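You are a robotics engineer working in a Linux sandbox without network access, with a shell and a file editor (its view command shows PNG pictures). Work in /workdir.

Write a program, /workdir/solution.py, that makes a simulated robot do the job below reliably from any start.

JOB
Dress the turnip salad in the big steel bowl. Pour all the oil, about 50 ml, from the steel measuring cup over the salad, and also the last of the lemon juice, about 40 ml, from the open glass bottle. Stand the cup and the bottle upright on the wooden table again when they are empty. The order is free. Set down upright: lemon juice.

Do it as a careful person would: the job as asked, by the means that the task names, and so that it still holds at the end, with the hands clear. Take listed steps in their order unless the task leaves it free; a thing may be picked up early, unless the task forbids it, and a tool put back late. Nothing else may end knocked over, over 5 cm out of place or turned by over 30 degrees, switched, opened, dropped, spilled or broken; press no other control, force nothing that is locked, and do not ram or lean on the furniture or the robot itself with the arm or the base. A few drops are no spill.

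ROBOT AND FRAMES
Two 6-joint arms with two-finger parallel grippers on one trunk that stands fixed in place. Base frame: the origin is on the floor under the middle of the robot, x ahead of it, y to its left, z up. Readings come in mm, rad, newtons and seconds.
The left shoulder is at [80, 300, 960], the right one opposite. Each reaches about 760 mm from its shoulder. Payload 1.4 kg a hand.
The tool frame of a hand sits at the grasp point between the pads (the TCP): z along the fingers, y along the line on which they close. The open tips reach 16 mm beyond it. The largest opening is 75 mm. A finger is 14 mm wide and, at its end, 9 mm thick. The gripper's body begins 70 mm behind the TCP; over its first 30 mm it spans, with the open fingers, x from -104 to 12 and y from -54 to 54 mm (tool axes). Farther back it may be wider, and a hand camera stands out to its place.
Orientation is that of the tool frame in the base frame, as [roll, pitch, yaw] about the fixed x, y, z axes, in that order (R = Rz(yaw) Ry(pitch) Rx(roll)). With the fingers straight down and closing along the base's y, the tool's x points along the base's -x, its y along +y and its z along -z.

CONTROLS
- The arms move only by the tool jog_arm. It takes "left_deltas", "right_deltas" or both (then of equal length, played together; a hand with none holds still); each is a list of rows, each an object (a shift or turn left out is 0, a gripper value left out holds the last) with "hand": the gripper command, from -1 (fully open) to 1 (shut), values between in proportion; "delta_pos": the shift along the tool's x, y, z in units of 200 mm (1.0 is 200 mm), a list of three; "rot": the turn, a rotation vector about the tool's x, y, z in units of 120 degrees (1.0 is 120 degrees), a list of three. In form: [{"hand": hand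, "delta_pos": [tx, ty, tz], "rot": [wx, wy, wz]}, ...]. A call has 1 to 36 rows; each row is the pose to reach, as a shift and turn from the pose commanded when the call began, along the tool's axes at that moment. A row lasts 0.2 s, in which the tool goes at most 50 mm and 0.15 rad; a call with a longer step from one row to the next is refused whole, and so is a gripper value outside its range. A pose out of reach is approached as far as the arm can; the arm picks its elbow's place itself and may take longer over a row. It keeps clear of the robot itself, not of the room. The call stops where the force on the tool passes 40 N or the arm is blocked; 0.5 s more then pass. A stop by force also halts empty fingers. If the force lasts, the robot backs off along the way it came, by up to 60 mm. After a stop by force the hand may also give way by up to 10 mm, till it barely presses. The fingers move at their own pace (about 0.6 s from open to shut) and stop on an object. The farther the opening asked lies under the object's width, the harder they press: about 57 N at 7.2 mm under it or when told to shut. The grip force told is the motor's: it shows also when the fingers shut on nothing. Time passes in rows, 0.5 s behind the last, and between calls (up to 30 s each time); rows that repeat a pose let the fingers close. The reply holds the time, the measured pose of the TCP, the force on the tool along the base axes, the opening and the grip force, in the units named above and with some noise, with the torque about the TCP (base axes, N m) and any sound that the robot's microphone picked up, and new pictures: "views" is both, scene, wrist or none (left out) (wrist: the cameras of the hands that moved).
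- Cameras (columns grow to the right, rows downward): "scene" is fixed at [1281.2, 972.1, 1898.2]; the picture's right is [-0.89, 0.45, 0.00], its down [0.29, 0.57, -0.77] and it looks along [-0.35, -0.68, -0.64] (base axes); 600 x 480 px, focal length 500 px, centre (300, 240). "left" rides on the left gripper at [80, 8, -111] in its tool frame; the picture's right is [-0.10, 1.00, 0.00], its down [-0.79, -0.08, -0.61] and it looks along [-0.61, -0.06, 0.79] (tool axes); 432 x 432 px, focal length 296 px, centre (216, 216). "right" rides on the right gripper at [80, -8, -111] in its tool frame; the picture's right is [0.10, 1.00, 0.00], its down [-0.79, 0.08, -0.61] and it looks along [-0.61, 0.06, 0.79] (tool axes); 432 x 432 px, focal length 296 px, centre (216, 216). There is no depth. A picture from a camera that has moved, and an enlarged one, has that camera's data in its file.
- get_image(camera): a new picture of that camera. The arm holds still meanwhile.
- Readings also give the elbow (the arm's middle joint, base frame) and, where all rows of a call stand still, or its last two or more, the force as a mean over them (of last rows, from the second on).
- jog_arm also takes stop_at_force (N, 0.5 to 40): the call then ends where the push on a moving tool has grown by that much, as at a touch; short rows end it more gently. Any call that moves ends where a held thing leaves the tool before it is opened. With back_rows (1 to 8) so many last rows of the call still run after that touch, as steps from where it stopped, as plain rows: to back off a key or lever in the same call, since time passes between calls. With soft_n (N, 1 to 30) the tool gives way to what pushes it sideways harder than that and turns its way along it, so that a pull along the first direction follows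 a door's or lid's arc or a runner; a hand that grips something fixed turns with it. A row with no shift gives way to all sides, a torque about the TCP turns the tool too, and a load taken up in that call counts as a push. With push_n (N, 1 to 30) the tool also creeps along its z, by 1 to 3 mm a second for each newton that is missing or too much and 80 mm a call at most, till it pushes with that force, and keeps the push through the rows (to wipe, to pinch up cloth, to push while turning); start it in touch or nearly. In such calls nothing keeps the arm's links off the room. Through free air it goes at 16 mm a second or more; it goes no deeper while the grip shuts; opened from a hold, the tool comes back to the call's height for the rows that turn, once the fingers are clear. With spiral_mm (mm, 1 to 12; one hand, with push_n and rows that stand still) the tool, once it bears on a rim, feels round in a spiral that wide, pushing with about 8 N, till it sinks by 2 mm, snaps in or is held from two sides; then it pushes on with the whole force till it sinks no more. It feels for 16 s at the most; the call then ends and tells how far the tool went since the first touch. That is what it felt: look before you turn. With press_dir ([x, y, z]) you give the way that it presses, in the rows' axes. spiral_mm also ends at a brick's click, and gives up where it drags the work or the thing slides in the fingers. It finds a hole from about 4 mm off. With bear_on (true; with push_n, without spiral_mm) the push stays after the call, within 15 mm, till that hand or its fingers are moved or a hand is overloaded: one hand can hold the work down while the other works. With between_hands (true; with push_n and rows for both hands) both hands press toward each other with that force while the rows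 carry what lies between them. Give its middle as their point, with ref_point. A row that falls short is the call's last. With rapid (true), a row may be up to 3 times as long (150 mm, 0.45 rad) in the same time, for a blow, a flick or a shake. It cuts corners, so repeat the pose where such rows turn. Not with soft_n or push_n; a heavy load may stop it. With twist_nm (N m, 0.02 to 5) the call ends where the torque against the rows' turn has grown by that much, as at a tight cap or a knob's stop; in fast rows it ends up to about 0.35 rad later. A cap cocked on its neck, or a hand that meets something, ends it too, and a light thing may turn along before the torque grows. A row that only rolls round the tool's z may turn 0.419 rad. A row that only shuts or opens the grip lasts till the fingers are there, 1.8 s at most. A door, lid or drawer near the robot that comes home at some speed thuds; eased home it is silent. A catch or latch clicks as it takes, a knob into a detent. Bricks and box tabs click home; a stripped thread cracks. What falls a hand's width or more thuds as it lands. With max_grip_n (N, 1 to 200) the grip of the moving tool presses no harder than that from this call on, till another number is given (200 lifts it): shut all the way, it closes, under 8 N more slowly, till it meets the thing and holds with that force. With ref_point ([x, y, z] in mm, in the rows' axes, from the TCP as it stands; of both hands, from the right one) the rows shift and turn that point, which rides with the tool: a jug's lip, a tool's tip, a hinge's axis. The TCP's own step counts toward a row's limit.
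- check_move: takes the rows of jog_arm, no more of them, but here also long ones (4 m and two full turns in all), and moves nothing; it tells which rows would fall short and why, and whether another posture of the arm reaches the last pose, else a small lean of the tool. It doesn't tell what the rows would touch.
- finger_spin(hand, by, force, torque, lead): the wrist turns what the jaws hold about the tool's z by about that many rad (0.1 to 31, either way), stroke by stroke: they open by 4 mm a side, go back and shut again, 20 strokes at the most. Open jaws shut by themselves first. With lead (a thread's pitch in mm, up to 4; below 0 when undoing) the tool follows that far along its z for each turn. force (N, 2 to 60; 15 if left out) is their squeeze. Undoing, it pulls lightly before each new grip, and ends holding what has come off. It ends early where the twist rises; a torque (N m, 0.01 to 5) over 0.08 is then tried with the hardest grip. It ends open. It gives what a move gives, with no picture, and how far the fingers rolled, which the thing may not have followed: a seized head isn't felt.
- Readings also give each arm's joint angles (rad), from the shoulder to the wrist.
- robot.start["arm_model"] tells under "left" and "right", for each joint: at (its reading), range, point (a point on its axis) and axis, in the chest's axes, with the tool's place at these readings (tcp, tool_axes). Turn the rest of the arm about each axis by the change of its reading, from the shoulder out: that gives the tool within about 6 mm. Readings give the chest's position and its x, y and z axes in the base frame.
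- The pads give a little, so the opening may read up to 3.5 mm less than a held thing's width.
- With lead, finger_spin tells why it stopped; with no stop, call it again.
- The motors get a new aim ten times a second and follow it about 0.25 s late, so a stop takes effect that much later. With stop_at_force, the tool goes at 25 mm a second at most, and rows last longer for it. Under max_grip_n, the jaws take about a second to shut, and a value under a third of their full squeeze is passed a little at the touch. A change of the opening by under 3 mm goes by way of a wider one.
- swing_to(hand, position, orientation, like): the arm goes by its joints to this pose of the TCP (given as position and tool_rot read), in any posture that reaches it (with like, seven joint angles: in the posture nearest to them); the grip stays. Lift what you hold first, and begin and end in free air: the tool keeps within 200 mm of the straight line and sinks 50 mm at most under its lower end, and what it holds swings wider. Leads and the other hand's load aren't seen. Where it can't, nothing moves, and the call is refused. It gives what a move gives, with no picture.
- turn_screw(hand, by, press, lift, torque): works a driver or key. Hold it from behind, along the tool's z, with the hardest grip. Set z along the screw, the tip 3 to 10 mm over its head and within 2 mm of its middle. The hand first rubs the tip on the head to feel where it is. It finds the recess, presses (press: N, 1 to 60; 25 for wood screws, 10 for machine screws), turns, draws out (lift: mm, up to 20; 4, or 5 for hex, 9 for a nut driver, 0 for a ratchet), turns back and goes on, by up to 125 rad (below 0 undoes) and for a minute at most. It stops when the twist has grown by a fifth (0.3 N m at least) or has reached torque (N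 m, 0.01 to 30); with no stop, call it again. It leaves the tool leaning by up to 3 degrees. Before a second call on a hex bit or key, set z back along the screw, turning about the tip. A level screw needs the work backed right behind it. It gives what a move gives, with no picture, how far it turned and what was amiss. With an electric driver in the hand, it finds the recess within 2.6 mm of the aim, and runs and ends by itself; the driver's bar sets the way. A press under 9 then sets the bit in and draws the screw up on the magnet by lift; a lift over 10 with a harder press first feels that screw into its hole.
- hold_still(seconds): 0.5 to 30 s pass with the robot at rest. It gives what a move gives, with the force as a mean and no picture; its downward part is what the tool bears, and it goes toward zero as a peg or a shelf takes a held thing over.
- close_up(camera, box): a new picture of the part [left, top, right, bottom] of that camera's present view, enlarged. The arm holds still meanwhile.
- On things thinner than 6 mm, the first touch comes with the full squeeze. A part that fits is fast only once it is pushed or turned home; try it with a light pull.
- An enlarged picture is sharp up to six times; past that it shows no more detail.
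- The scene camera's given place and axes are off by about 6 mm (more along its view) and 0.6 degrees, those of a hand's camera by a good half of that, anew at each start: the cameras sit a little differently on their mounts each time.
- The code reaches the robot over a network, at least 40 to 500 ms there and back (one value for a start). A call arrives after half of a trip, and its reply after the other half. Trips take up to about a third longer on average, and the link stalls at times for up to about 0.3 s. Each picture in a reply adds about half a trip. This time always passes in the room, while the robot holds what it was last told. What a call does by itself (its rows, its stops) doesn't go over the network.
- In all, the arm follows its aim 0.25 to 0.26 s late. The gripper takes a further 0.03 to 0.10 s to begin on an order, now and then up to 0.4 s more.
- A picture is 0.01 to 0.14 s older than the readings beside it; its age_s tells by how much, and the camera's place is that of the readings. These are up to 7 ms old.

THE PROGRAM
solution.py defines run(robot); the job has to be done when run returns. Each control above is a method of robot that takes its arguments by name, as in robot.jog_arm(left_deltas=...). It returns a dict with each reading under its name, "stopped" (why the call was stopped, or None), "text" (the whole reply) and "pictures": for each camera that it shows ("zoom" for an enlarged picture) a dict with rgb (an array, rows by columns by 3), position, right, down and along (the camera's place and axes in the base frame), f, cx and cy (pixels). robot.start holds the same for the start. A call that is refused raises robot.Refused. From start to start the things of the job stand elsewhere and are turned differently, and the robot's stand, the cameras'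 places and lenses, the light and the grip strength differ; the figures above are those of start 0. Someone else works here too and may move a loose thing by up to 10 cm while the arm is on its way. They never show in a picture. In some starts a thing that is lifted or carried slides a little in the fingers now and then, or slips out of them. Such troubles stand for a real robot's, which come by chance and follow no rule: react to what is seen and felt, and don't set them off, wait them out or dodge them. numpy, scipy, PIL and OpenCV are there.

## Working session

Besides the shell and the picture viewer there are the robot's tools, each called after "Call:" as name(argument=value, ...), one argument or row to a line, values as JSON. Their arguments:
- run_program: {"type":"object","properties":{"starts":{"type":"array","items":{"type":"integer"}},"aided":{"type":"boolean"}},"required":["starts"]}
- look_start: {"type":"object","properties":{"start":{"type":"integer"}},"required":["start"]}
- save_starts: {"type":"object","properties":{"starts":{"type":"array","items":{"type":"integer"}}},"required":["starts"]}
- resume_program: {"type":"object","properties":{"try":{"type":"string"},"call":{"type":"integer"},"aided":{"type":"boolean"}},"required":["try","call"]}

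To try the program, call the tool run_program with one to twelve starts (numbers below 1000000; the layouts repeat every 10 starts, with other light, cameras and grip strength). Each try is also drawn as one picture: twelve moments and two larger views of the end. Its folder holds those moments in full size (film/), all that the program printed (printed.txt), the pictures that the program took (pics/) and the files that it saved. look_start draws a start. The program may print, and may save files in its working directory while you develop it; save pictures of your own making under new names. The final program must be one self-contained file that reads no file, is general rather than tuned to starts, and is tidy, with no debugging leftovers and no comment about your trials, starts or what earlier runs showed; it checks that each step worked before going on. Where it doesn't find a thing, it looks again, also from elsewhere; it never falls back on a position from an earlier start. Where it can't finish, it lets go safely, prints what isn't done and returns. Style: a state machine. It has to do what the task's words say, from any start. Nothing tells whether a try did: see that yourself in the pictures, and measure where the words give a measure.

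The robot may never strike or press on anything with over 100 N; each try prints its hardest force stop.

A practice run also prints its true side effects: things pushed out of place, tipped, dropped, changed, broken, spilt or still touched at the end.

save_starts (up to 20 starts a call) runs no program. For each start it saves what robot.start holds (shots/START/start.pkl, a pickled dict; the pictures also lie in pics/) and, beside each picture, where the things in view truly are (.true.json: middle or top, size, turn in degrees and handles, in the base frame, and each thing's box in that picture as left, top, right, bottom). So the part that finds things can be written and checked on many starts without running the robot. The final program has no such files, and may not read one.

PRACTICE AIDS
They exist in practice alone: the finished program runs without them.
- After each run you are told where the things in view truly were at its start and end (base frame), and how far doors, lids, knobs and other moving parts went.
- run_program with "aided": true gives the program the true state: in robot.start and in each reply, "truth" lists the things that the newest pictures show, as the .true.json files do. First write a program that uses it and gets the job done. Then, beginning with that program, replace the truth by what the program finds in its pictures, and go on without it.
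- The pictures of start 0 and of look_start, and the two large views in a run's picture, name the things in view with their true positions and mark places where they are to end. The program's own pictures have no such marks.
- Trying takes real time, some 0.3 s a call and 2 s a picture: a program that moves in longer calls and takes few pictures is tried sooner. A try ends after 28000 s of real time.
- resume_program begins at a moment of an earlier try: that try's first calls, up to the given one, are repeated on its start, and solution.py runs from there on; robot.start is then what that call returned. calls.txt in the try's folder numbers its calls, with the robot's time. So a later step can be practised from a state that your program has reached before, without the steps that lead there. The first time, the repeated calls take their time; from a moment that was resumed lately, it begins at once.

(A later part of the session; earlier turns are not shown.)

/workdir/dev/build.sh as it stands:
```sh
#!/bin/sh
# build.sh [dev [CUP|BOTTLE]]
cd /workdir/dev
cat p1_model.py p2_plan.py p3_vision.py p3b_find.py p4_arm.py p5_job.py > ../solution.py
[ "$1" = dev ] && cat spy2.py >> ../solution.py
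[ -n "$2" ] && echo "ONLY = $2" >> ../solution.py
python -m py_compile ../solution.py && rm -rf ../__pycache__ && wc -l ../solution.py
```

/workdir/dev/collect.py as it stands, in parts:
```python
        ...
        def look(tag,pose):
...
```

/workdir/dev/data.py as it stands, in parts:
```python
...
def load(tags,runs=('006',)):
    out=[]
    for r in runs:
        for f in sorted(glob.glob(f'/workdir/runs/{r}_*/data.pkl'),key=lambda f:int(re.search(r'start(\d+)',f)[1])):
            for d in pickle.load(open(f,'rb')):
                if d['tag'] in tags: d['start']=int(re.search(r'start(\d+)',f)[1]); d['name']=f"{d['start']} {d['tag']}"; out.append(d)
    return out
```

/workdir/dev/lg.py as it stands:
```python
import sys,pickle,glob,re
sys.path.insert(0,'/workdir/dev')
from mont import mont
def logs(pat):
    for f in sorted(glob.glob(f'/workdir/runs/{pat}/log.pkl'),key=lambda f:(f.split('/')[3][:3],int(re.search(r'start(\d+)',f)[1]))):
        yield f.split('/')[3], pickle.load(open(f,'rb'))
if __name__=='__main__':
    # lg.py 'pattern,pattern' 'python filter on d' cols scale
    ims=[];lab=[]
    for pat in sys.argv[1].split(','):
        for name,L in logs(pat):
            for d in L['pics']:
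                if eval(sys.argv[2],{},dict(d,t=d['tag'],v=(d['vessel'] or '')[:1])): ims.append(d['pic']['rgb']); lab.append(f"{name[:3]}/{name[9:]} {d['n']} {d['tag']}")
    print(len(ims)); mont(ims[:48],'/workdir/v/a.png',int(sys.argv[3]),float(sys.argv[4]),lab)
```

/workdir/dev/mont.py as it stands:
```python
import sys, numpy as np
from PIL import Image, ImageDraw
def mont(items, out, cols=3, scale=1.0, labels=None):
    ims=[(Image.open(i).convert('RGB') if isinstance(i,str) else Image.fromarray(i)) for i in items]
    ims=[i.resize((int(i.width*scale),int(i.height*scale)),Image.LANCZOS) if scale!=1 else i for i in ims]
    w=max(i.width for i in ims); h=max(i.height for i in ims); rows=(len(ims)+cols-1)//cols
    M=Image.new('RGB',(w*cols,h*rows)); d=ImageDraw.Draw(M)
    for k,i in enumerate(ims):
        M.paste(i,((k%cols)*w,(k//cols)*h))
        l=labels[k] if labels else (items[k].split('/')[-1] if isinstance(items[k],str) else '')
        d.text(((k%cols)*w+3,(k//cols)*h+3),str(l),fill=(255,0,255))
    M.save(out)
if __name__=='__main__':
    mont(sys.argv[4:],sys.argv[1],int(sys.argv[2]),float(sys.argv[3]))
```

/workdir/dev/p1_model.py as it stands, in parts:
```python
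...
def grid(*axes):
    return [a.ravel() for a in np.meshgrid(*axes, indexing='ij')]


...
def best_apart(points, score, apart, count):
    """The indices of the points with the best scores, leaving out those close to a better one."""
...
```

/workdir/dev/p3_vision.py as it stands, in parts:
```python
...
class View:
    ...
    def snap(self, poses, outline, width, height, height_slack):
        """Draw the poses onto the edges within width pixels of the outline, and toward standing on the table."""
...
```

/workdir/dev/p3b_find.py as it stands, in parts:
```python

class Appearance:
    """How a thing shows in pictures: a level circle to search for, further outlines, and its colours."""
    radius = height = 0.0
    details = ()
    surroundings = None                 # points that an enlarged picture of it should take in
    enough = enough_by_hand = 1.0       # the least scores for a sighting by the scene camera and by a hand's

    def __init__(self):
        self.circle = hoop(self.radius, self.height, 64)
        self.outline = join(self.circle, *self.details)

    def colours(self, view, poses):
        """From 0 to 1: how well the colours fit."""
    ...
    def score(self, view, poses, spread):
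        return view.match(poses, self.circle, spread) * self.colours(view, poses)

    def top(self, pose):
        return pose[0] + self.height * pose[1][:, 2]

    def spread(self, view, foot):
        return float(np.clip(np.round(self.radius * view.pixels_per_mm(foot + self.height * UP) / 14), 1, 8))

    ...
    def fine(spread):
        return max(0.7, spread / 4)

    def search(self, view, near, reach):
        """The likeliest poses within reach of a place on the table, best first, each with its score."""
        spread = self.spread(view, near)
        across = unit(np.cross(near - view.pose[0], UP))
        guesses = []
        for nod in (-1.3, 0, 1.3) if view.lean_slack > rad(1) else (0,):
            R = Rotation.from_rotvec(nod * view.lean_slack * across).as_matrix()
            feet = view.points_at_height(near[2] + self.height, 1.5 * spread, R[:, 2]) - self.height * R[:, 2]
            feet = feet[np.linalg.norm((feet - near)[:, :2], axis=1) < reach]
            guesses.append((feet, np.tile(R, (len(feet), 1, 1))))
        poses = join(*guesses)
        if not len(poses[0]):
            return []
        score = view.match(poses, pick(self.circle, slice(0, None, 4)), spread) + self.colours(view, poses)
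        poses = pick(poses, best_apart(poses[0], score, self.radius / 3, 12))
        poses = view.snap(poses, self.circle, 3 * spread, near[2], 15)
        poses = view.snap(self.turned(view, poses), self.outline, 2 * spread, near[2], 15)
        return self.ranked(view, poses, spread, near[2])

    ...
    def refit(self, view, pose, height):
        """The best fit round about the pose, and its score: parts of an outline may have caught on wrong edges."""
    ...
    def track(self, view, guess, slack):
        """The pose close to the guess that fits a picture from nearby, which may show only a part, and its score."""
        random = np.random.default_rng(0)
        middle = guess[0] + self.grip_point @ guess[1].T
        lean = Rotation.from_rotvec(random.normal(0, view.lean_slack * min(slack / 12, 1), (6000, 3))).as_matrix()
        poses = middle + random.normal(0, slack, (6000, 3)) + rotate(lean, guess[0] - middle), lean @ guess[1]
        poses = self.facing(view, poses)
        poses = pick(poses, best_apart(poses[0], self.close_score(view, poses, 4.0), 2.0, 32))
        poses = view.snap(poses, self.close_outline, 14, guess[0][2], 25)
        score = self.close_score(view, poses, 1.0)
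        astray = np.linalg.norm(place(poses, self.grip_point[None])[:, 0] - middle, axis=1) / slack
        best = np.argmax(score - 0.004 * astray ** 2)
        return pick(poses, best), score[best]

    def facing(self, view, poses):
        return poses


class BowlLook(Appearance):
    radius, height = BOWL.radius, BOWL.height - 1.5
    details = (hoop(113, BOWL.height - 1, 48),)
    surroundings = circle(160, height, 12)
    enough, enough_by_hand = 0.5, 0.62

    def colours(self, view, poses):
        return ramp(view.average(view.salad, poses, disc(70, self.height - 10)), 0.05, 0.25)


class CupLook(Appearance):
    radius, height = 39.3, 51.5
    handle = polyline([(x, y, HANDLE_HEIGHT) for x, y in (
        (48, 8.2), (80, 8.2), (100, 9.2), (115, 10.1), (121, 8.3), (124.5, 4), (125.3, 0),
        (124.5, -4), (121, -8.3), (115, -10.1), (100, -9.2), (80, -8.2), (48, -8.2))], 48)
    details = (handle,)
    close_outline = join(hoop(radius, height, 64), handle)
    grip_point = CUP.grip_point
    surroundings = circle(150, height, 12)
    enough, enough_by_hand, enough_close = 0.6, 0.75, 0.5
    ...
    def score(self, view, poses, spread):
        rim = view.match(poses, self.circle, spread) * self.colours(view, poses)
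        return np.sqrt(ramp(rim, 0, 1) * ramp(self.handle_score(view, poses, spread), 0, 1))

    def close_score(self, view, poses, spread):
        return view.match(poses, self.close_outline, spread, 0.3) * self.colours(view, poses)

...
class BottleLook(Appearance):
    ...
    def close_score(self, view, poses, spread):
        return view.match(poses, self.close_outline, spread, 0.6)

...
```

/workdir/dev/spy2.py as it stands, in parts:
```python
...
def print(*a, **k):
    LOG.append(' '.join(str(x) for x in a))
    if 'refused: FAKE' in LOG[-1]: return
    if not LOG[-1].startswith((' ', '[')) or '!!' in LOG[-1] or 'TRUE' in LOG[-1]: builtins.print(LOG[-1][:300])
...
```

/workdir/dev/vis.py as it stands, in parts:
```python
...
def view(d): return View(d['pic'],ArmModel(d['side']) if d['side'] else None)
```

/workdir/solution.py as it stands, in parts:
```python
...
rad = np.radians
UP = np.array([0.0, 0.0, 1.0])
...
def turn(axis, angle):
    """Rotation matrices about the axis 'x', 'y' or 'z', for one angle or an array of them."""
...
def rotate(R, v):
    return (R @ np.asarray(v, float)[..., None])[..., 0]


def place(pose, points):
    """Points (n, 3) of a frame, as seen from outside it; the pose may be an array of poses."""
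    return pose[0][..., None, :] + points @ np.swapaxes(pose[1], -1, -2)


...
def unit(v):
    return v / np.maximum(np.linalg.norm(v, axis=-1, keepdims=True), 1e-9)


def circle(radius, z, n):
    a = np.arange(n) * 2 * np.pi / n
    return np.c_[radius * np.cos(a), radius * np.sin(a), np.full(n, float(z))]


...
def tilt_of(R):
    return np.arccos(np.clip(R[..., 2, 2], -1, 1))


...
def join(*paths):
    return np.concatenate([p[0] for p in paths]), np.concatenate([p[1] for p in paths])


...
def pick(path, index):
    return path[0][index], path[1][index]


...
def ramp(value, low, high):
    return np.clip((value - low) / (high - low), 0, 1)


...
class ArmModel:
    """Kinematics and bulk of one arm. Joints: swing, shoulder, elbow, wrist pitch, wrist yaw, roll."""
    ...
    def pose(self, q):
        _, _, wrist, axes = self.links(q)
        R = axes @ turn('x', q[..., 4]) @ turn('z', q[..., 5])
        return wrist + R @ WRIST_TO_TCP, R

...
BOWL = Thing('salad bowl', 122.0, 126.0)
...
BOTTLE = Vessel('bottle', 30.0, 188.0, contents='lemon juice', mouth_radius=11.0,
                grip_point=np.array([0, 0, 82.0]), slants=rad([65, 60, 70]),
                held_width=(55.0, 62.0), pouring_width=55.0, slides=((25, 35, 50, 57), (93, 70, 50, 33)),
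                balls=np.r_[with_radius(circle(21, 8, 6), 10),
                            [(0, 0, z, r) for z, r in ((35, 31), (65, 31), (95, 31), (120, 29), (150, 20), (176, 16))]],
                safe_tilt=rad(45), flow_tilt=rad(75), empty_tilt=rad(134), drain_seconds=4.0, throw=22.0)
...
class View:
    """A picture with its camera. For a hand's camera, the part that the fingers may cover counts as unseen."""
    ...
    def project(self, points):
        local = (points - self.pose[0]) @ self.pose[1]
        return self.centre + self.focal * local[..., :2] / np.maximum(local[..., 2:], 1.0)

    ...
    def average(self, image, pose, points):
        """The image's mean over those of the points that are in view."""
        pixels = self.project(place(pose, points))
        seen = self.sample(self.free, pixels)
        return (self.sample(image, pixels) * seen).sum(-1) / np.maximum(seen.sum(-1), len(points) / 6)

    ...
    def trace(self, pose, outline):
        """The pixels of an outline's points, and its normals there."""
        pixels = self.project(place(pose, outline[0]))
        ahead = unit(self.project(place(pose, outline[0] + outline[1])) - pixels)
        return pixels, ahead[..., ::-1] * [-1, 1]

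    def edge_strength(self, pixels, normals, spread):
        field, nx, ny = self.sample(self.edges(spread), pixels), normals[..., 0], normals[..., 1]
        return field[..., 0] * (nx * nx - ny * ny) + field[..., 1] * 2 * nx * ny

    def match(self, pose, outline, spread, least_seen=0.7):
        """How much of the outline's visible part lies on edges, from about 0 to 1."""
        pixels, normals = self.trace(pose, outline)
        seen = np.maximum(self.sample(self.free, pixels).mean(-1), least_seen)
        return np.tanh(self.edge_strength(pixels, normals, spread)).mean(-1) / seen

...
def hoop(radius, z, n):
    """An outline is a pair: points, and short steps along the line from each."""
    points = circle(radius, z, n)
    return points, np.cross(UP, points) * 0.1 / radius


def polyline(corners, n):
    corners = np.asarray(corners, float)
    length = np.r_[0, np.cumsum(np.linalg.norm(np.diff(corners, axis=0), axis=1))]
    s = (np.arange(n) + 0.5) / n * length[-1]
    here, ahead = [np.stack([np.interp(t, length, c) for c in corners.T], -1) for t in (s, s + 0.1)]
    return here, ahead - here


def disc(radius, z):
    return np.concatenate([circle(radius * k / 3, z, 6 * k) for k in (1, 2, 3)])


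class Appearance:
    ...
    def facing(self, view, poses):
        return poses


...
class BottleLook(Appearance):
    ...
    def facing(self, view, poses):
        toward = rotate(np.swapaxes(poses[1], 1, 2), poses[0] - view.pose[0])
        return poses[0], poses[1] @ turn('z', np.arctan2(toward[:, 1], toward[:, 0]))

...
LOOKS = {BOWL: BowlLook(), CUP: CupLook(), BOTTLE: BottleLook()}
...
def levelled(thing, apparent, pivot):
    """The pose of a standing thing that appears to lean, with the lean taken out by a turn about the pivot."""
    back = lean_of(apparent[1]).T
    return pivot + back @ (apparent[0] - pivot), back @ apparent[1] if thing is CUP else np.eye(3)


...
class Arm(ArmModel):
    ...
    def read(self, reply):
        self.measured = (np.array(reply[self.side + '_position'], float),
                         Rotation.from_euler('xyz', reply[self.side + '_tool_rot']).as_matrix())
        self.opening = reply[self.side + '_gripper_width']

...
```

```bash
cd /workdir/dev; cat > t_bowl0.py <<'E'
import sys,pickle,numpy as np,cv2
sys.path.insert(0,'/workdir'); sys.dont_write_bytecode=True
from lg import *
from solution import *
np.set_printoptions(precision=0,suppress=True,linewidth=200)
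TRUE={0:(582,-75),1:(537,-13),2:(618,-22),3:(544,-85),4:(514,-113),5:(500,-65),6:(570,-33),7:(568,-22),8:(544,-27),9:(532,-11)}
B=pickle.load(open('bowls.pkl','rb'))
ims=[];lab=[]
for k,e in enumerate(B):
    if not e['side']: continue
    t=np.r_[TRUE[e['layout']],890]
    st=levelled(BOWL,e['found'],e['tool'][0])[0]
    cam=np.array(e['pic']['position']); d=t+[0,0,125]-cam
    print(k,e['run'],e['n'],e['side'],'err',st-t,'%3.0f'%np.linalg.norm((st-t)[:2]),'near err',e['near'][0]-t,'slope %.0f dist %.0f'%(np.degrees(np.arctan2(-d[2],np.hypot(*d[:2]))),np.linalg.norm(d)),'lean %.1f'%np.degrees(tilt_of(e['found'][1])))
E
python t_bowl0.py
```

```text
1 011_start0 16 left err [ 10. -11.   9.]  15 near err [4. 1. 0.] slope 25 dist 410 lean 2.2
3 011_start2 14 left err [-2. -1.  6.]   2 near err [26. 14.  0.] slope 22 dist 358 lean 2.5
5 011_start6 16 left err [ 2.  6. 13.]   6 near err [ 13. -11.   0.] slope 27 dist 398 lean 5.2
8 016_start1003 25 left err [-4. -7. 13.]   8 near err [23.  1.  0.] slope 27 dist 396 lean 4.1
9 016_start1003 101 right err [-3. -9.  3.]  10 near err [-4. -7. 14.] slope 22 dist 387 lean 1.7
10 016_start1003 145 right err [-4. -9.  3.]   9 near err [-4. -9. -0.] slope 21 dist 383 lean 1.7
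12 016_start7207 27 left err [ 8.  8. -9.]  11 near err [-7. 13.  0.] slope 20 dist 386 lean 3.0
13 016_start7207 94 right err [-2. -2.  3.]   3 near err [ 8.  7. -5.] slope 20 dist 364 lean 2.6
15 016_start25017 28 left err [  3.   6. -13.]   6 near err [6. 3. 0.] slope 16 dist 376 lean 3.6
16 016_start25017 101 right err [4. 5. 5.]   6 near err [ 3.  6. -4.] slope 20 dist 372 lean 2.3
18 016_start68236 29 left err [-1.  9. 12.]   9 near err [-20.   3.   0.] slope 24 dist 427 lean 5.5
19 016_start68236 102 right err [-2.  4. -6.]   4 near err [-1.  9. 12.] slope 22 dist 380 lean 3.8
22 016_start90214 31 left err [-3.  1.  3.]   3 near err [12. -3.  0.] slope 21 dist 373 lean 2.1
23 016_start90214 111 right err [  5.   8. -13.]   9 near err [-2.  2.  2.] slope 20 dist 379 lean 3.9
26 016_start142850 25 left err [  6. -12.  -3.]  14 near err [-21. -40. -12.] slope 19 dist 364 lean 4.4
27 016_start142850 97 right err [36. 33. 11.]  49 near err [ -2. -27.   6.] slope 15 dist 391 lean 6.4
29 016_start310459 28 left err [2. 7. 9.]   7 near err [-5. -3.  0.] slope 25 dist 415 lean 4.2
30 016_start310459 137 right err [ 2. 10. -2.]  10 near err [16. 16.  8.] slope 18 dist 361 lean 2.2
32 016_start404041 28 left err [ 3. 20.  8.]  20 near err [-11.   1.   0.] slope 24 dist 420 lean 4.1
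33 016_start404041 103 right err [ 5.  6. -3.]   8 near err [ 3. 20. 10.] slope 27 dist 404 lean 0.4
36 016_start513365 28 left err [-0.  8.  1.]   8 near err [10.  8.  0.] slope 20 dist 379 lean 4.6
37 016_start513365 99 right err [  8. -14.  -7.]  16 near err [-0.  8.  3.] slope 21 dist 376 lean 3.1
39 016_start777772 29 left err [-10.  -1.   5.]  10 near err [-5.  8.  0.] slope 20 dist 384 lean 2.2
40 016_start777772 105 right err [0. 3. 7.]   3 near err [-10.  -1.   6.] slope 21 dist 388 lean 2.8
42 016_start830001 30 left err [ 7. 18.  7.]  20 near err [-4. 11.  0.] slope 24 dist 419 lean 4.1
43 016_start830001 101 right err [-3.  7. -6.]   8 near err [ 7. 18.  8.] slope 18 dist 365 lean 1.2
46 016_start999998 30 left err [ 4. -2.  8.]   4 near err [  9. -12.   0.] slope 26 dist 400 lean 3.1
47 016_start999998 99 right err [-3.  6.  8.]   6 near err [14. -6.  8.] slope 22 dist 370 lean 2.4
50 017_start38415 29 left err [ 2. -3.  6.]   4 near err [-7.  6.  0.] slope 20 dist 386 lean 4.9
51 017_start38415 101 right err [  4. -18.  -5.]  18 near err [ 2. -3.  5.] slope 21 dist 378 lean 2.5
54 017_start46120 29 left err [-9. -2.  8.]   9 near err [ 6. -7.  0.] slope 26 dist 405 lean 2.8
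55 017_start46120 101 right err [-1. 19. 12.]  19 near err [-9. -2.  8.] slope 21 dist 389 lean 4.1
58 017_start90214 31 left err [-2.  1.  3.]   3 near err [12. -3.  0.] slope 21 dist 371 lean 2.1
59 017_start90214 101 right err [  5.   8. -13.]   9 near err [-2.  1.  1.] slope 21 dist 379 lean 3.9
62 017_start118903 27 left err [-6. -9. 14.]  11 near err [ 9. -6.  0.] slope 21 dist 368 lean 4.1
63 017_start118903 102 right err [ 7. -3.  3.]   7 near err [-6. -9. 13.] slope 22 dist 390 lean 1.8
65 017_start199938 30 left err [-13.  -3.  10.]  13 near err [20.  2.  0.] slope 26 dist 399 lean 3.1
66 017_start199938 101 right err [-5. -6.  3.]   8 near err [-13.  -3.  11.] slope 21 dist 395 lean 2.2
68 017_start271831 28 left err [ 5. 14.  5.]  15 near err [ 4. -6.  0.] slope 25 dist 408 lean 4.0
69 017_start271831 100 right err [32. 24. -5.]  40 near err [ 5. 14.  5.] slope 17 dist 369 lean 6.3
71 017_start310459 28 left err [ 79. -43.  -8.]  90 near err [-5. -3.  0.] slope 25 dist 414 lean 7.1
72 017_start310459 97 right err [-4. -1.  4.]   4 near err [ 79. -43.   8.] slope 26 dist 323 lean 1.8
74 017_start481169 27 left err [19. -7.  7.]  20 near err [ 7. -3.  0.] slope 26 dist 405 lean 5.1
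75 017_start481169 95 right err [1. 4. 5.]   4 near err [19. -7. 11.] slope 23 dist 367 lean 2.2
77 017_start560786 32 left err [10.  0.  9.]  10 near err [-8. 15.  0.] slope 15 dist 390 lean 6.5
78 017_start560786 104 right err [ 4. 11. -2.]  12 near err [10.  0. 12.] slope 23 dist 374 lean 3.0
79 017_start560786 154 right err [ 4. 12. -3.]  13 near err [ 4. 11. -2.] slope 21 dist 373 lean 3.1
81 017_start655362 26 left err [-6. -3.  7.]   6 near err [-9. 16.  0.] slope 20 dist 392 lean 2.6
82 017_start655362 100 right err [-6.  7. 10.]   9 near err [-6. -3.  9.] slope 21 dist 388 lean 2.6
85 017_start724097 26 left err [ 1.  6. -5.]   6 near err [-17. -11.   0.] slope 25 dist 420 lean 4.1
86 017_start724097 93 right err [4. 2. 4.]   5 near err [ 1.  6. -3.] slope 20 dist 375 lean 1.7
89 017_start902744 29 left err [ 74. -57.  -8.]  93 near err [-55. -64. -18.] slope 13 dist 367 lean 1.5
90 017_start902744 108 right err [  3.   4. -11.]   5 near err [ 74. -57.   4.] slope 24 dist 335 lean 3.5
93 018_start60 94 left err [  1. -11.   2.]  11 near err [ -33. -114.  -29.] slope 18 dist 363 lean 3.5
94 018_start60 178 right err [-5. 13. 12.]  14 near err [  1. -11.   2.] slope 20 dist 376 lean 3.6
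96 018_start61 29 left err [17. -4. -6.]  18 near err [ 6. 11.  0.] slope 15 dist 376 lean 5.4
97 018_start61 106 right err [-8.  1.  2.]   8 near err [17. -4.  6.] slope 22 dist 367 lean 0.9
99 018_start62 28 left err [-6. -4.  3.]   7 near err [19. -5.  0.] slope 22 dist 362 lean 2.7
100 018_start62 103 right err [ 1. 10. 10.]  10 near err [-6. -4.  3.] slope 20 dist 389 lean 3.1
103 018_start65 32 left err [2. 6. 2.]   7 near err [ 9. 19.  0.] slope 25 dist 417 lean 5.0
104 018_start65 111 right err [ 17. -15.  -8.]  23 near err [2. 6. 5.] slope 22 dist 375 lean 2.7
106 018_start67 29 left err [  8.   7. -14.]  10 near err [ 5. 16.  0.] slope 21 dist 375 lean 2.6
107 018_start67 105 right err [ 4. -2.  5.]   4 near err [  8.   7. -10.] slope 20 dist 365 lean 1.9
109 018_start69 29 left err [122. -76.   7.] 144 near err [17.  4.  0.] slope 16 dist 367 lean 8.7
110 018_start69 56 left err [  5. -13.  16.]  14 near err [122. -76.  36.] slope 31 dist 259 lean 3.3
111 018_start69 133 right err [ 2. 11.  4.]  11 near err [  5. -13.  12.] slope 22 dist 382 lean 2.2
114 018_start118903 27 left err [ -5. -10.  15.]  11 near err [ 9. -6.  0.] slope 21 dist 369 lean 4.0
115 018_start118903 105 right err [ 6. -3.  4.]   6 near err [ -5. -10.  12.] slope 22 dist 391 lean 1.8
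118 018_start902744 29 left err [ 73. -55.  -8.]  91 near err [-54. -64. -18.] slope 13 dist 367 lean 1.5
119 018_start902744 111 right err [  3.   4. -10.]   5 near err [ 73. -55.   4.] slope 24 dist 333 lean 3.5
```

```bash
cd /workdir/dev; cat > t_bowl1.py <<'E'
import sys,pickle,numpy as np,cv2
sys.path.insert(0,'/workdir'); sys.dont_write_bytecode=True
from lg import *
from solution import *
B=pickle.load(open('bowls.pkl','rb'))
ims=[];lab=[]
for k in eval(sys.argv[1]):
    e=B[k]; v=View(e['pic']); im=e['pic']['rgb'].copy()
    for q in v.project(place(e['found'],LOOKS[BOWL].circle[0])): cv2.circle(im,tuple(int(x) for x in q),1,(255,0,0),-1)
    if e['side']: im=im[::-1,::-1].copy()
    ims.append(cv2.resize(im,(432,432*im.shape[0]//im.shape[1]))); lab.append(f"{k} {e['run'][9:]} {e['side']}")
mont(ims,'/workdir/v/a.png',int(sys.argv[2]),float(sys.argv[3]),lab)
E
python t_bowl1.py "[27,69,71,89,109,8,13,33,77]" 3 1
```

```text
(no output)
```

View /workdir/v/a.png

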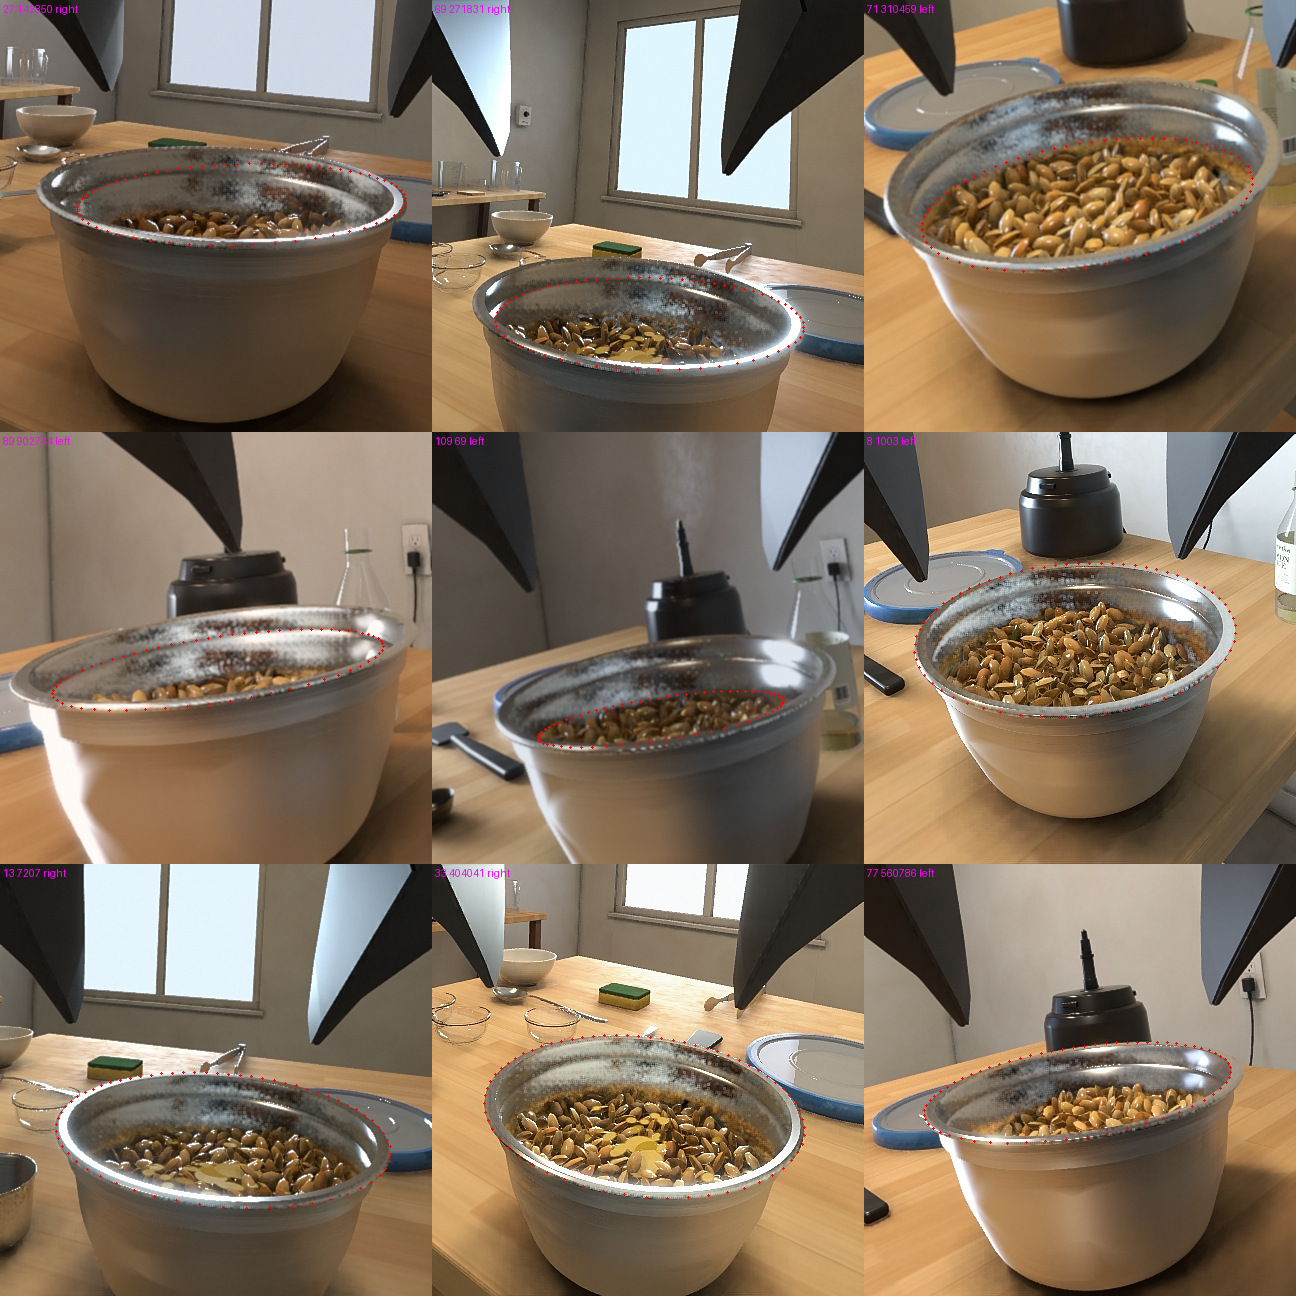

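```bash
cd /workdir/dev; cat > t_bowl2.py <<'E'
import sys,pickle,numpy as np,cv2
sys.path.insert(0,'/workdir'); sys.dont_write_bytecode=True
from solution import *
TRUE={0:(582,-75),1:(537,-13),2:(618,-22),3:(544,-85),4:(514,-113),5:(500,-65),6:(570,-33),7:(568,-22),8:(544,-27),9:(532,-11)}
B=pickle.load(open('bowls.pkl','rb'))
def arc(r,z,mid,half,n):
    a=mid+np.linspace(-half,half,n); p=np.c_[r*np.cos(a),r*np.sin(a),np.full(n,float(z))]
    return p,np.cross(UP,p)*0.1/r
rs=np.arange(60,128,1.0); zs=np.arange(-6,130,1.0)
acc={}
for k,e in enumerate(B):
    t=np.r_[TRUE[e['layout']],890]
    if e['side']:
        if np.linalg.norm((levelled(BOWL,e['found'],e['tool'][0])[0]-t)[:2])>11: continue
    elif np.linalg.norm(e['found'][0]-t)>45: continue
    v=View(e['pic'],ArmModel(e['side']) if e['side'] else None)
    p=pick(LOOKS[BOTTLE].facing(v,pick(e['found'],None)),0)
    sp=1.0
    for nm,mid,half in (('near',np.pi,1.35),('far',0,1.35)):
        M=np.zeros((len(zs),len(rs)))
        for j,r in enumerate(rs):
            o=arc(r,0,mid,half,40)
            poses=p[0]+zs[:,None]*p[1][:,2],np.tile(p[1],(len(zs),1,1))
            M[:,j]=v.match(poses,o,sp)
        acc.setdefault((nm,bool(e['side'])),[]).append(M)
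out=[]
for key,Ms in sorted(acc.items()):
    M=np.mean(Ms,0); print(key,len(Ms))
    mx=ndimage.maximum_filter(M,(5,21))
    for i,j in sorted(zip(*np.nonzero((M==mx)&(M>0.15))),key=lambda ij:-M[ij])[:10]: print('   r',rs[j],'z',zs[i],'%.2f'%M[i,j])
    out.append(cv2.applyColorMap(cv2.resize((np.clip(M[::-1]/0.8,0,1)*255).astype(np.uint8),None,fx=4,fy=4,interpolation=0),cv2.COLORMAP_JET))
cv2.imwrite('/workdir/v/a.png',np.hstack(out))
E
time python t_bowl2.py
```

```text
('far', False) 43
   r 112.0 z 106.0 0.82
   r 122.0 z 125.0 0.79
   r 126.0 z 116.0 0.55
   r 117.0 z 78.0 0.50
   r 61.0 z 121.0 0.18
('far', True) 46
   r 122.0 z 124.0 0.79
   r 108.0 z 106.0 0.63
   r 111.0 z 81.0 0.35
   r 60.0 z 33.0 0.15
('near', False) 43
   r 113.0 z 124.0 0.78
   r 85.0 z 17.0 0.76
   r 110.0 z 115.0 0.58
   r 113.0 z 105.0 0.48
   r 83.0 z 83.0 0.30
   r 101.0 z 58.0 0.28
   r 65.0 z 73.0 0.27
   r 98.0 z 49.0 0.21
   r 97.0 z 46.0 0.21
('near', True) 46
   r 122.0 z 125.0 0.76
   r 113.0 z 119.0 0.56
   r 114.0 z 106.0 0.50
   r 85.0 z 103.0 0.36
   r 103.0 z 62.0 0.33
   r 88.0 z 22.0 0.30
   r 106.0 z 81.0 0.24
real	0m27.317s
user	0m23.767s
sys	0m3.067s
```

View /workdir/v/a.png

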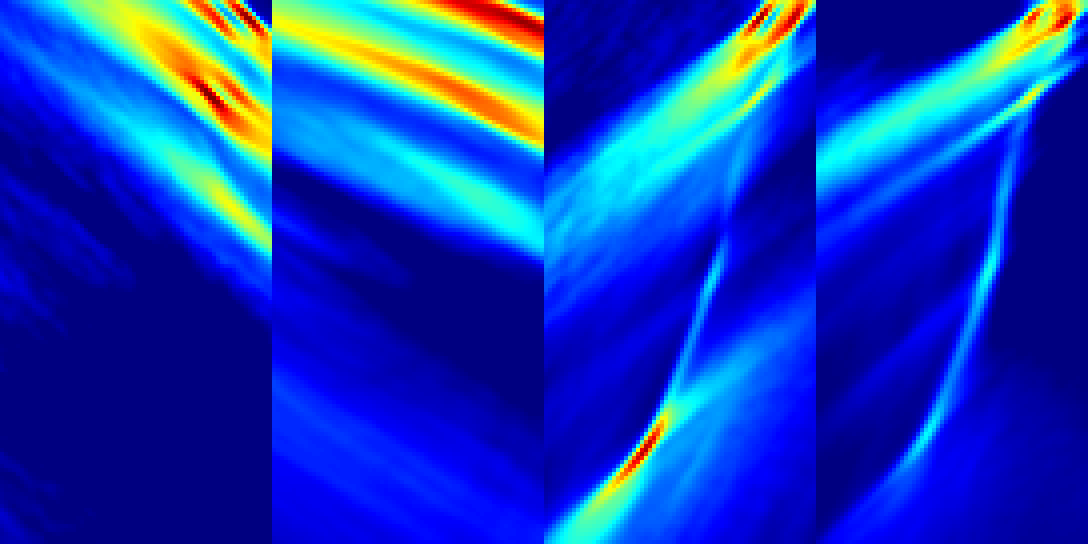

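```bash
cd /workdir/dev; cat > t_bowl3.py <<'E'
import sys,pickle,numpy as np,cv2
sys.path.insert(0,'/workdir'); sys.dont_write_bytecode=True
from solution import *
TRUE={0:(582,-75),1:(537,-13),2:(618,-22),3:(544,-85),4:(514,-113),5:(500,-65),6:(570,-33),7:(568,-22),8:(544,-27),9:(532,-11)}
B=pickle.load(open('bowls.pkl','rb'))
prof=np.array([(3,68),(8,78),(17,85),(22,88),(35,93.5),(47,98),(62,103),(81,107),(95,109.5)],float)
ang=[175,152,131,126,121,118,113,109,106]
acc={True:[],False:[]}
dr=np.arange(-8,8.1,0.5)
for k,e in enumerate(B):
    t=np.r_[TRUE[e['layout']],890]
    if e['side']:
        if np.linalg.norm((levelled(BOWL,e['found'],e['tool'][0])[0]-t)[:2])>11: continue
    elif np.linalg.norm(e['found'][0]-t)>45: continue
    v=View(e['pic'],ArmModel(e['side']) if e['side'] else None)
    p=pick(LOOKS[BOTTLE].facing(v,pick(e['found'],None)),0)
    pts=np.array([(r*np.cos(rad(a)),r*np.sin(rad(a)),z) for (z,r),a in zip(prof,ang)])
    M=[]
    for d in dr:
        q=pts+d*unit(pts*[1,1,0]); row=0
        for s in (1,-1):
            o=polyline(q*[1,s,1],32); px,nr=v.trace(pick(p,None),o)
            row=row+np.tanh(v.edge_strength(px,nr,1.0))[0]/2
        M.append(row)
    acc[bool(e['side'])].append(M)
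np.set_printoptions(precision=2,suppress=True,linewidth=220)
o=polyline(pts,32)[0]; print(o[:,2].round())
for k in acc:
    M=np.mean(acc[k],0); print('hand' if k else 'scene'); print(dr[M.argmax(0)]); print(M.max(0))
E
time python t_bowl3.py
```

```text
[ 3.  4.  5.  6.  7.  7.  8. 10. 11. 12. 14. 15. 17. 19. 21. 25. 29. 33. 37. 41. 45. 49. 53. 57. 61. 66. 70. 75. 79. 84. 88. 93.]
hand
[ 2.5  2.5  2.   1.5  0.5 -0.5 -1.5 -0.5  0.   0.5  0.5  0.  -0.5 -0.5 -1.  -0.5 -0.5 -1.  -1.  -1.5 -1.  -1.  -0.5 -0.5 -1.  -0.5 -0.5 -1.  -1.  -1.   0.5  2. ]
[0.15 0.15 0.16 0.16 0.18 0.18 0.19 0.2  0.22 0.25 0.27 0.29 0.32 0.36 0.39 0.45 0.48 0.53 0.46 0.41 0.5  0.62 0.66 0.69 0.73 0.74 0.74 0.79 0.8  0.75 0.62 0.64]
scene
[ 3.   3.5  3.   2.   1.  -0.5 -1.5 -0.5  0.   0.5  0.5  0.  -0.5 -0.5 -0.5 -0.5 -0.5 -0.5 -0.5 -0.5 -1.  -1.  -1.  -1.  -1.  -0.5 -0.5 -0.5 -0.5 -1.  -1.  -1. ]
[0.24 0.29 0.35 0.38 0.43 0.49 0.61 0.7  0.79 0.84 0.86 0.86 0.86 0.88 0.84 0.83 0.81 0.78 0.77 0.78 0.77 0.77 0.78 0.76 0.76 0.75 0.73 0.74 0.69 0.64 0.62 0.49]
real	0m7.923s
user	0m6.155s
sys	0m2.087s
```

```bash
cd /workdir/dev; python - <<'E'
import re
s=open('p3b_find.py').read()
old=s[s.index("class BowlLook(Appearance):"):s.index("class CupLook")]
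new='''class BowlLook(Appearance):
    """The step in its wall and the salad's edge look much like the rim, so the wall's contour is fitted as well."""
    radius, height = BOWL.radius, BOWL.height - 1.5
    steps = join(pick(hoop(111, 106, 48), np.r_[-10:11]), pick(hoop(113.5, 105.5, 48), np.r_[14:35]))
    wall = join(*[polyline([(r * np.cos(rad(around)), side * r * np.sin(rad(around)), z) for r, around, z in (
        (77, 158, 7), (81.5, 142, 12), (85, 131, 17), (87.3, 126, 22), (92.7, 121, 35), (97, 118, 47),
        (102.2, 113, 62), (106.7, 108, 84))], 32) for side in (1, -1)])
    details = (hoop(113, BOWL.height - 1, 48), steps, wall)
    surroundings = circle(160, height, 12)
    enough, enough_by_hand = 0.5, 0.62

    def colours(self, view, poses):
        return ramp(view.average(view.salad, poses, disc(70, self.height - 10)), 0.05, 0.25)

    def turned(self, view, poses):
        return turned_away(view, poses)


'''
s=s.replace(old,new)
old=s[s.index("    def facing(self, view, poses):\n        toward"):s.index("    def close_score(self, view, poses, spread):\n        return view.match(poses, self.close_outline, spread, 0.6)")]
s=s.replace(old,"    def facing(self, view, poses):\n        return turned_away(view, poses)\n\n")
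s=s.replace("\n\nclass Appearance:",'''

def turned_away(view, poses):
    """The poses, turned about their own z so that their x points away from the camera."""
    away = rotate(np.swapaxes(poses[1], 1, 2), poses[0] - view.pose[0])
    return poses[0], poses[1] @ turn('z', np.arctan2(away[:, 1], away[:, 0]))


class Appearance:''',1)
open('p3b_find.py','w').write(s)
E
./build.sh
cat > t_bowl4.py <<'E'
import sys,pickle,numpy as np,cv2,time
sys.path.insert(0,'/workdir'); sys.dont_write_bytecode=True
from lg import *
from solution import *
np.set_printoptions(precision=0,suppress=True,linewidth=200)
TRUE={0:(582,-75),1:(537,-13),2:(618,-22),3:(544,-85),4:(514,-113),5:(500,-65),6:(570,-33),7:(568,-22),8:(544,-27),9:(532,-11)}
B=pickle.load(open('bowls.pkl','rb')); look=LOOKS[BOWL]
hand=sys.argv[1]=='hand'; res={}; E=[]; t0=time.time()
def parts(v,p):
    f=look.fine(look.spread(v,p[0])); p=turned_away(v,pick(p,None))
    return ' '.join('%.2f'%x for x in (look.score(v,p,f)[0],v.match(p,look.circle,f)[0],v.match(p,look.steps,f)[0],v.match(p,look.wall,f,0.3)[0],v.match(p,look.outline,f)[0]))
for k,e in enumerate(B):
    if bool(e['side'])!=hand: continue
    t=np.r_[TRUE[e['layout']],890]
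    v=View(e['pic'],ArmModel(e['side']) if hand else None)
    st=lambda p: levelled(BOWL,p,e['tool'][0] if hand else look.top(p))[0]
    h=e['near'][0][2] if hand else 890
    p,_=look.search(v,np.r_[look.top(e['found'])[:2],h],80+61)[0]
    p,s=look.refit(v,p,h); res[k]=p
    old,new=st(e['found'])-t,st(p)-t; E.append((np.linalg.norm(old[:2]),np.linalg.norm(new[:2]),old[2],new[2],s))
    if max(E[-1][:2])>(19 if hand else 35) or s<0.6 or len(sys.argv)>2: print(k,e['run'],'old',old,parts(v,e['found']),'| new',new,parts(v,p),'lean %.1f'%np.degrees(tilt_of(p[1])))
E=np.array(E); np.set_printoptions(precision=2); print('median',np.median(np.abs(E),0),'max',np.abs(E).max(0),'mean',E.mean(0),'min score',E[:,4].min(),'s each %.1f'%((time.time()-t0)/len(E)))
pickle.dump(res,open('res_%s.pkl'%sys.argv[1],'wb'))
E
(python t_bowl4.py hand > o1.txt 2>&1 &) ; python t_bowl4.py scene; sleep 45; cat o1.txt
```

```text
1559 ../solution.py
24 016_start142850 old [-21. -40. -51.] 0.80 0.80 0.49 0.69 0.71 | new [0. 6. 7.] 0.81 0.81 0.72 0.90 0.82 lean 0.7
25 016_start142850 old [-21. -40. -52.] 0.82 0.82 0.50 0.69 0.71 | new [0. 6. 7.] 0.81 0.81 0.72 0.90 0.82 lean 0.6
87 017_start902744 old [-55. -64. -58.] 0.78 0.78 0.54 0.67 0.70 | new [-18. -20.  -4.] 0.77 0.77 0.57 0.89 0.73 lean 0.3
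88 017_start902744 old [-52. -61. -56.] 0.77 0.77 0.55 0.70 0.70 | new [-56. -66. -60.] 0.79 0.79 0.56 0.67 0.70 lean 1.6
91 018_start60 old [ -33. -114.  -69.] 0.78 0.78 0.52 0.46 0.61 | new [ -3. -10.  10.] 0.74 0.74 0.76 0.85 0.78 lean 0.9
116 018_start902744 old [-54. -64. -58.] 0.78 0.78 0.55 0.67 0.70 | new [-56. -67. -61.] 0.78 0.78 0.59 0.66 0.70 lean 1.7
117 018_start902744 old [-52. -61. -55.] 0.77 0.77 0.55 0.70 0.71 | new [-56. -66. -60.] 0.79 0.79 0.56 0.67 0.70 lean 1.6
median [13.59 12.53  7.76  8.27  0.83] max [118.87  87.23  69.19  61.28   0.92] mean [22.5  17.55 -6.62 -0.95  0.83] min score 0.7046020174567098 s each 1.4
27 016_start142850 old [36. 33. 11.] 0.73 0.73 0.29 0.12 0.44 | new [-8. 17. 18.] 0.78 0.78 0.71 0.77 0.75 lean 5.0
32 016_start404041 old [ 3. 20.  8.] 0.86 0.86 0.64 0.90 0.80 | new [ 4. 20.  8.] 0.87 0.87 0.65 0.91 0.80 lean 4.0
37 016_start513365 old [  8. -14.  -7.] 0.33 0.82 0.61 0.83 0.76 | new [ 20. -11. -21.] 0.50 0.78 0.58 0.12 0.60 lean 2.1
42 016_start830001 old [ 7. 18.  7.] 0.85 0.85 0.72 0.90 0.80 | new [ 7. 18.  6.] 0.86 0.86 0.72 0.91 0.80 lean 4.1
55 017_start46120 old [-1. 19. 12.] 0.85 0.85 0.70 0.79 0.79 | new [ 1. 20. 11.] 0.86 0.86 0.71 0.84 0.81 lean 4.2
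69 017_start271831 old [32. 24. -5.] 0.69 0.69 0.35 0.14 0.53 | new [ 32.  24. -11.] 0.69 0.69 0.37 0.06 0.53 lean 6.1
71 017_start310459 old [ 79. -43.  -8.] 0.77 0.77 0.27 0.53 0.56 | new [ 81. -42.  -8.] 0.76 0.76 0.27 0.55 0.56 lean 7.0
74 017_start481169 old [19. -7.  7.] 0.72 0.72 0.44 0.53 0.58 | new [-6. 11.  9.] 0.85 0.85 0.66 0.90 0.80 lean 5.1
89 017_start902744 old [ 74. -57.  -8.] 0.71 0.71 0.19 0.24 0.48 | new [ 83. -52.  -7.] 0.63 0.65 0.24 0.33 0.48 lean 1.6
104 018_start65 old [ 17. -15.  -8.] 0.82 0.82 0.66 0.70 0.76 | new [ 17. -14.  -8.] 0.82 0.82 0.66 0.69 0.76 lean 2.6
109 018_start69 old [122. -76.   7.] 0.66 0.66 0.13 0.12 0.39 | new [-1. -2. 10.] 0.38 0.70 0.51 0.70 0.64 lean 5.2
110 018_start69 old [  5. -13.  16.] 0.73 0.73 0.54 0.00 0.47 | new [ 10. -26.  15.] 0.74 0.74 0.55 0.00 0.47 lean 1.7
118 018_start902744 old [ 73. -55.  -8.] 0.73 0.73 0.20 0.26 0.50 | new [ 69. -50.  -6.] 0.69 0.69 0.22 0.38 0.52 lean 1.6
median [9.34 8.83 6.52 6.68 0.83] max [144.18  97.96  15.84  20.52   0.91] mean [15.91 13.47  2.25  2.36  0.82] min score 0.5953497212022848 s each 1.4
```

```bash
cd /workdir/dev; cp old/v19/p3b_find.py p3b_find.py; python - <<'E'
s=open('p3b_find.py').read()
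old=s[s.index("class BowlLook(Appearance):"):s.index("class CupLook")]
new='''class BowlLook(Appearance):
    """The step in its wall and the salad's edge look much like the rim, so the wall's contour has to fit as well."""
    radius, height = BOWL.radius, BOWL.height - 1.5
    steps = join(pick(hoop(111, 106, 48), np.r_[-10:11]), pick(hoop(113.5, 105.5, 48), np.r_[14:35]))
    wall = join(*[polyline([(r * np.cos(rad(around)), side * r * np.sin(rad(around)), z) for r, around, z in (
        (77, 158, 7), (81.5, 142, 12), (85, 131, 17), (87.3, 126, 22), (92.7, 121, 35), (97, 118, 47),
        (102.2, 113, 62), (106.7, 108, 84))], 32) for side in (1, -1)])
    contour, details = (wall,), (hoop(113, BOWL.height - 1, 48), steps)
    salad = np.stack(grid([-100, -80, -60, -40], [-45, -22, 0, 22, 45], [height]), -1)
    surroundings = circle(160, height, 12)
    enough, enough_by_hand = 0.5, 0.62

    def colours(self, view, poses):
        return ramp(view.average(view.salad, poses, self.salad), 0.05, 0.25)

    def facing(self, view, poses):
        return turned_away(view, poses)


'''
s=s.replace(old,new)
old=s[s.index("    def facing(self, view, poses):\n        toward"):s.index("    def close_score(self, view, poses, spread):\n        return view.match(poses, self.close_outline, spread, 0.6)")]
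s=s.replace(old,"    def facing(self, view, poses):\n        return turned_away(view, poses)\n\n")
s=s.replace("\n\nclass Appearance:",'''

def turned_away(view, poses):
    """The poses, turned about their own z so that their x points away from the camera."""
    away = rotate(np.swapaxes(poses[1], 1, 2), poses[0] - view.pose[0])
    return poses[0], poses[1] @ turn('z', np.arctan2(away[:, 1], away[:, 0]))


class Appearance:''',1)
s=s.replace('''    details = ()
''','''    contour = details = ()              # further outlines to search for, and outlines for the final fit alone
''')
s=s.replace('''        self.outline = join(self.circle, *self.details)
''','''        self.shape = join(self.circle, *self.contour)
        self.outline = join(self.shape, *self.details)
''')
s=s.replace("        return view.match(poses, self.circle, spread) * self.colours(view, poses)\n\n    def top","        return view.match(poses, self.shape, spread) * self.colours(view, poses)\n\n    def top")
s=s.replace('''        score = view.match(poses, pick(self.circle, slice(0, None, 4)), spread) + self.colours(view, poses)
        poses = pick(poses, best_apart(poses[0], score, self.radius / 3, 12))
        poses = view.snap(poses, self.circle, 3 * spread, near[2], 15)
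''','''        poses = self.facing(view, poses)
        score = view.match(poses, pick(self.shape, slice(0, None, 4)), spread) + self.colours(view, poses)
        poses = pick(poses, best_apart(poses[0], score, self.radius / 3, 12))
        poses = view.snap(poses, self.shape, 3 * spread, near[2], 15)
''')
open('p3b_find.py','w').write(s)
E
./build.sh; (python t_bowl4.py hand > o1.txt 2>&1 &) ; python t_bowl4.py scene; sleep 40; cat o1.txt
```

```text
1562 ../solution.py
24 016_start142850 old [-21. -40. -51.] 0.75 0.80 0.49 0.69 0.71 | new [0. 6. 7.] 0.86 0.81 0.72 0.90 0.82 lean 0.7
25 016_start142850 old [-21. -40. -52.] 0.76 0.82 0.50 0.69 0.71 | new [0. 6. 7.] 0.85 0.81 0.72 0.90 0.82 lean 0.6
87 017_start902744 old [-55. -64. -58.] 0.72 0.78 0.54 0.67 0.70 | new [-8. -8. 11.] 0.82 0.72 0.69 0.92 0.79 lean 0.7
88 017_start902744 old [-52. -61. -56.] 0.73 0.77 0.55 0.70 0.70 | new [-11. -12.   7.] 0.82 0.72 0.67 0.91 0.77 lean 0.6
91 018_start60 old [ -33. -114.  -69.] 0.62 0.78 0.52 0.46 0.61 | new [ -3. -10.  11.] 0.79 0.74 0.76 0.85 0.78 lean 0.9
116 018_start902744 old [-54. -64. -58.] 0.73 0.78 0.55 0.67 0.70 | new [-8. -8. 11.] 0.81 0.70 0.70 0.92 0.78 lean 0.7
117 018_start902744 old [-52. -61. -55.] 0.73 0.77 0.55 0.70 0.71 | new [-11. -12.   7.] 0.82 0.72 0.67 0.91 0.77 lean 0.6
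median [13.59 12.47  7.76  7.59  0.85] max [118.87  29.16  69.19  33.08   0.91] mean [22.5  13.25 -6.62  3.77  0.84] min score 0.6925766769142614 s each 1.1
27 016_start142850 old [36. 33. 11.] 0.42 0.73 0.29 0.12 0.44 | new [-9. 17. 18.] 0.78 0.78 0.70 0.78 0.75 lean 5.1
32 016_start404041 old [ 3. 20.  8.] 0.88 0.86 0.64 0.90 0.80 | new [ 3. 20.  8.] 0.88 0.86 0.65 0.90 0.80 lean 4.1
42 016_start830001 old [ 7. 18.  7.] 0.87 0.85 0.72 0.90 0.80 | new [ 7. 18.  6.] 0.88 0.86 0.72 0.91 0.80 lean 4.1
55 017_start46120 old [-1. 19. 12.] 0.82 0.85 0.70 0.79 0.79 | new [ 1. 20. 11.] 0.85 0.86 0.71 0.84 0.81 lean 4.2
69 017_start271831 old [32. 24. -5.] 0.52 0.69 0.35 0.14 0.53 | new [ 2.  7. -3.] 0.79 0.84 0.65 0.90 0.78 lean 1.1
71 017_start310459 old [ 79. -43.  -8.] 0.65 0.77 0.27 0.53 0.56 | new [3. 7. 7.] 0.86 0.84 0.70 0.89 0.80 lean 4.3
72 017_start310459 old [-4. -1.  4.] 0.54 0.84 0.74 0.20 0.65 | new [-4. -2.  6.] 0.54 0.83 0.73 0.22 0.65 lean 2.0
74 017_start481169 old [19. -7.  7.] 0.62 0.72 0.44 0.53 0.58 | new [-6. 11.  9.] 0.87 0.85 0.66 0.90 0.80 lean 5.1
89 017_start902744 old [ 74. -57.  -8.] 0.50 0.71 0.19 0.24 0.48 | new [ 6. -9.  7.] 0.64 0.72 0.78 0.84 0.76 lean 1.8
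90 017_start902744 old [  3.   4. -11.] 0.42 0.82 0.67 0.05 0.54 | new [  3.   4. -11.] 0.42 0.82 0.68 0.05 0.54 lean 3.3
104 018_start65 old [ 17. -15.  -8.] 0.76 0.82 0.66 0.70 0.76 | new [ 17. -14.  -8.] 0.76 0.82 0.66 0.69 0.76 lean 2.6
109 018_start69 old [122. -76.   7.] 0.44 0.66 0.13 0.12 0.39 | new [-3.  3. 13.] 0.77 0.71 0.60 0.86 0.72 lean 5.0
110 018_start69 old [  5. -13.  16.] 0.36 0.73 0.54 0.00 0.47 | new [  8. -23.  15.] 0.38 0.75 0.55 0.00 0.48 lean 2.1
118 018_start902744 old [ 73. -55.  -8.] 0.53 0.73 0.20 0.26 0.50 | new [ 6. -9.  7.] 0.79 0.76 0.78 0.84 0.77 lean 1.9
119 018_start902744 old [  3.   4. -10.] 0.42 0.82 0.72 0.06 0.56 | new [  3.   5. -11.] 0.42 0.82 0.73 0.06 0.56 lean 3.4
median [9.34 7.93 6.52 6.65 0.82] max [144.18  24.24  15.84  18.46   0.89] mean [15.91  9.17  2.25  3.61  0.8 ] min score 0.3687720934427128 s each 1.1
```

```bash
cd /workdir/dev; cat > t_bowl1.py <<'E'
import sys,pickle,numpy as np,cv2
sys.path.insert(0,'/workdir'); sys.dont_write_bytecode=True
from lg import *
from solution import *
B=pickle.load(open('bowls.pkl','rb')); R={**pickle.load(open('res_hand.pkl','rb')),**pickle.load(open('res_scene.pkl','rb'))}
ims=[];lab=[]
for k in eval(sys.argv[1]):
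    e=B[k]; v=View(e['pic']); im=e['pic']['rgb'].copy()
    for q in v.project(place(R[k],LOOKS[BOWL].shape[0])): cv2.circle(im,tuple(int(x) for x in q),1,(255,0,0),-1)
    if e['side']: im=im[::-1,::-1].copy()
    ims.append(cv2.resize(im,(432,432*im.shape[0]//im.shape[1]))); lab.append(f"{k} {e['run'][9:]} {e['side']}")
mont(ims,'/workdir/v/a.png',int(sys.argv[2]),float(sys.argv[3]),lab)
E
python t_bowl1.py "[72,90,110,104,37,89,87,91]" 4 0.8
```

```text
(no output)
```

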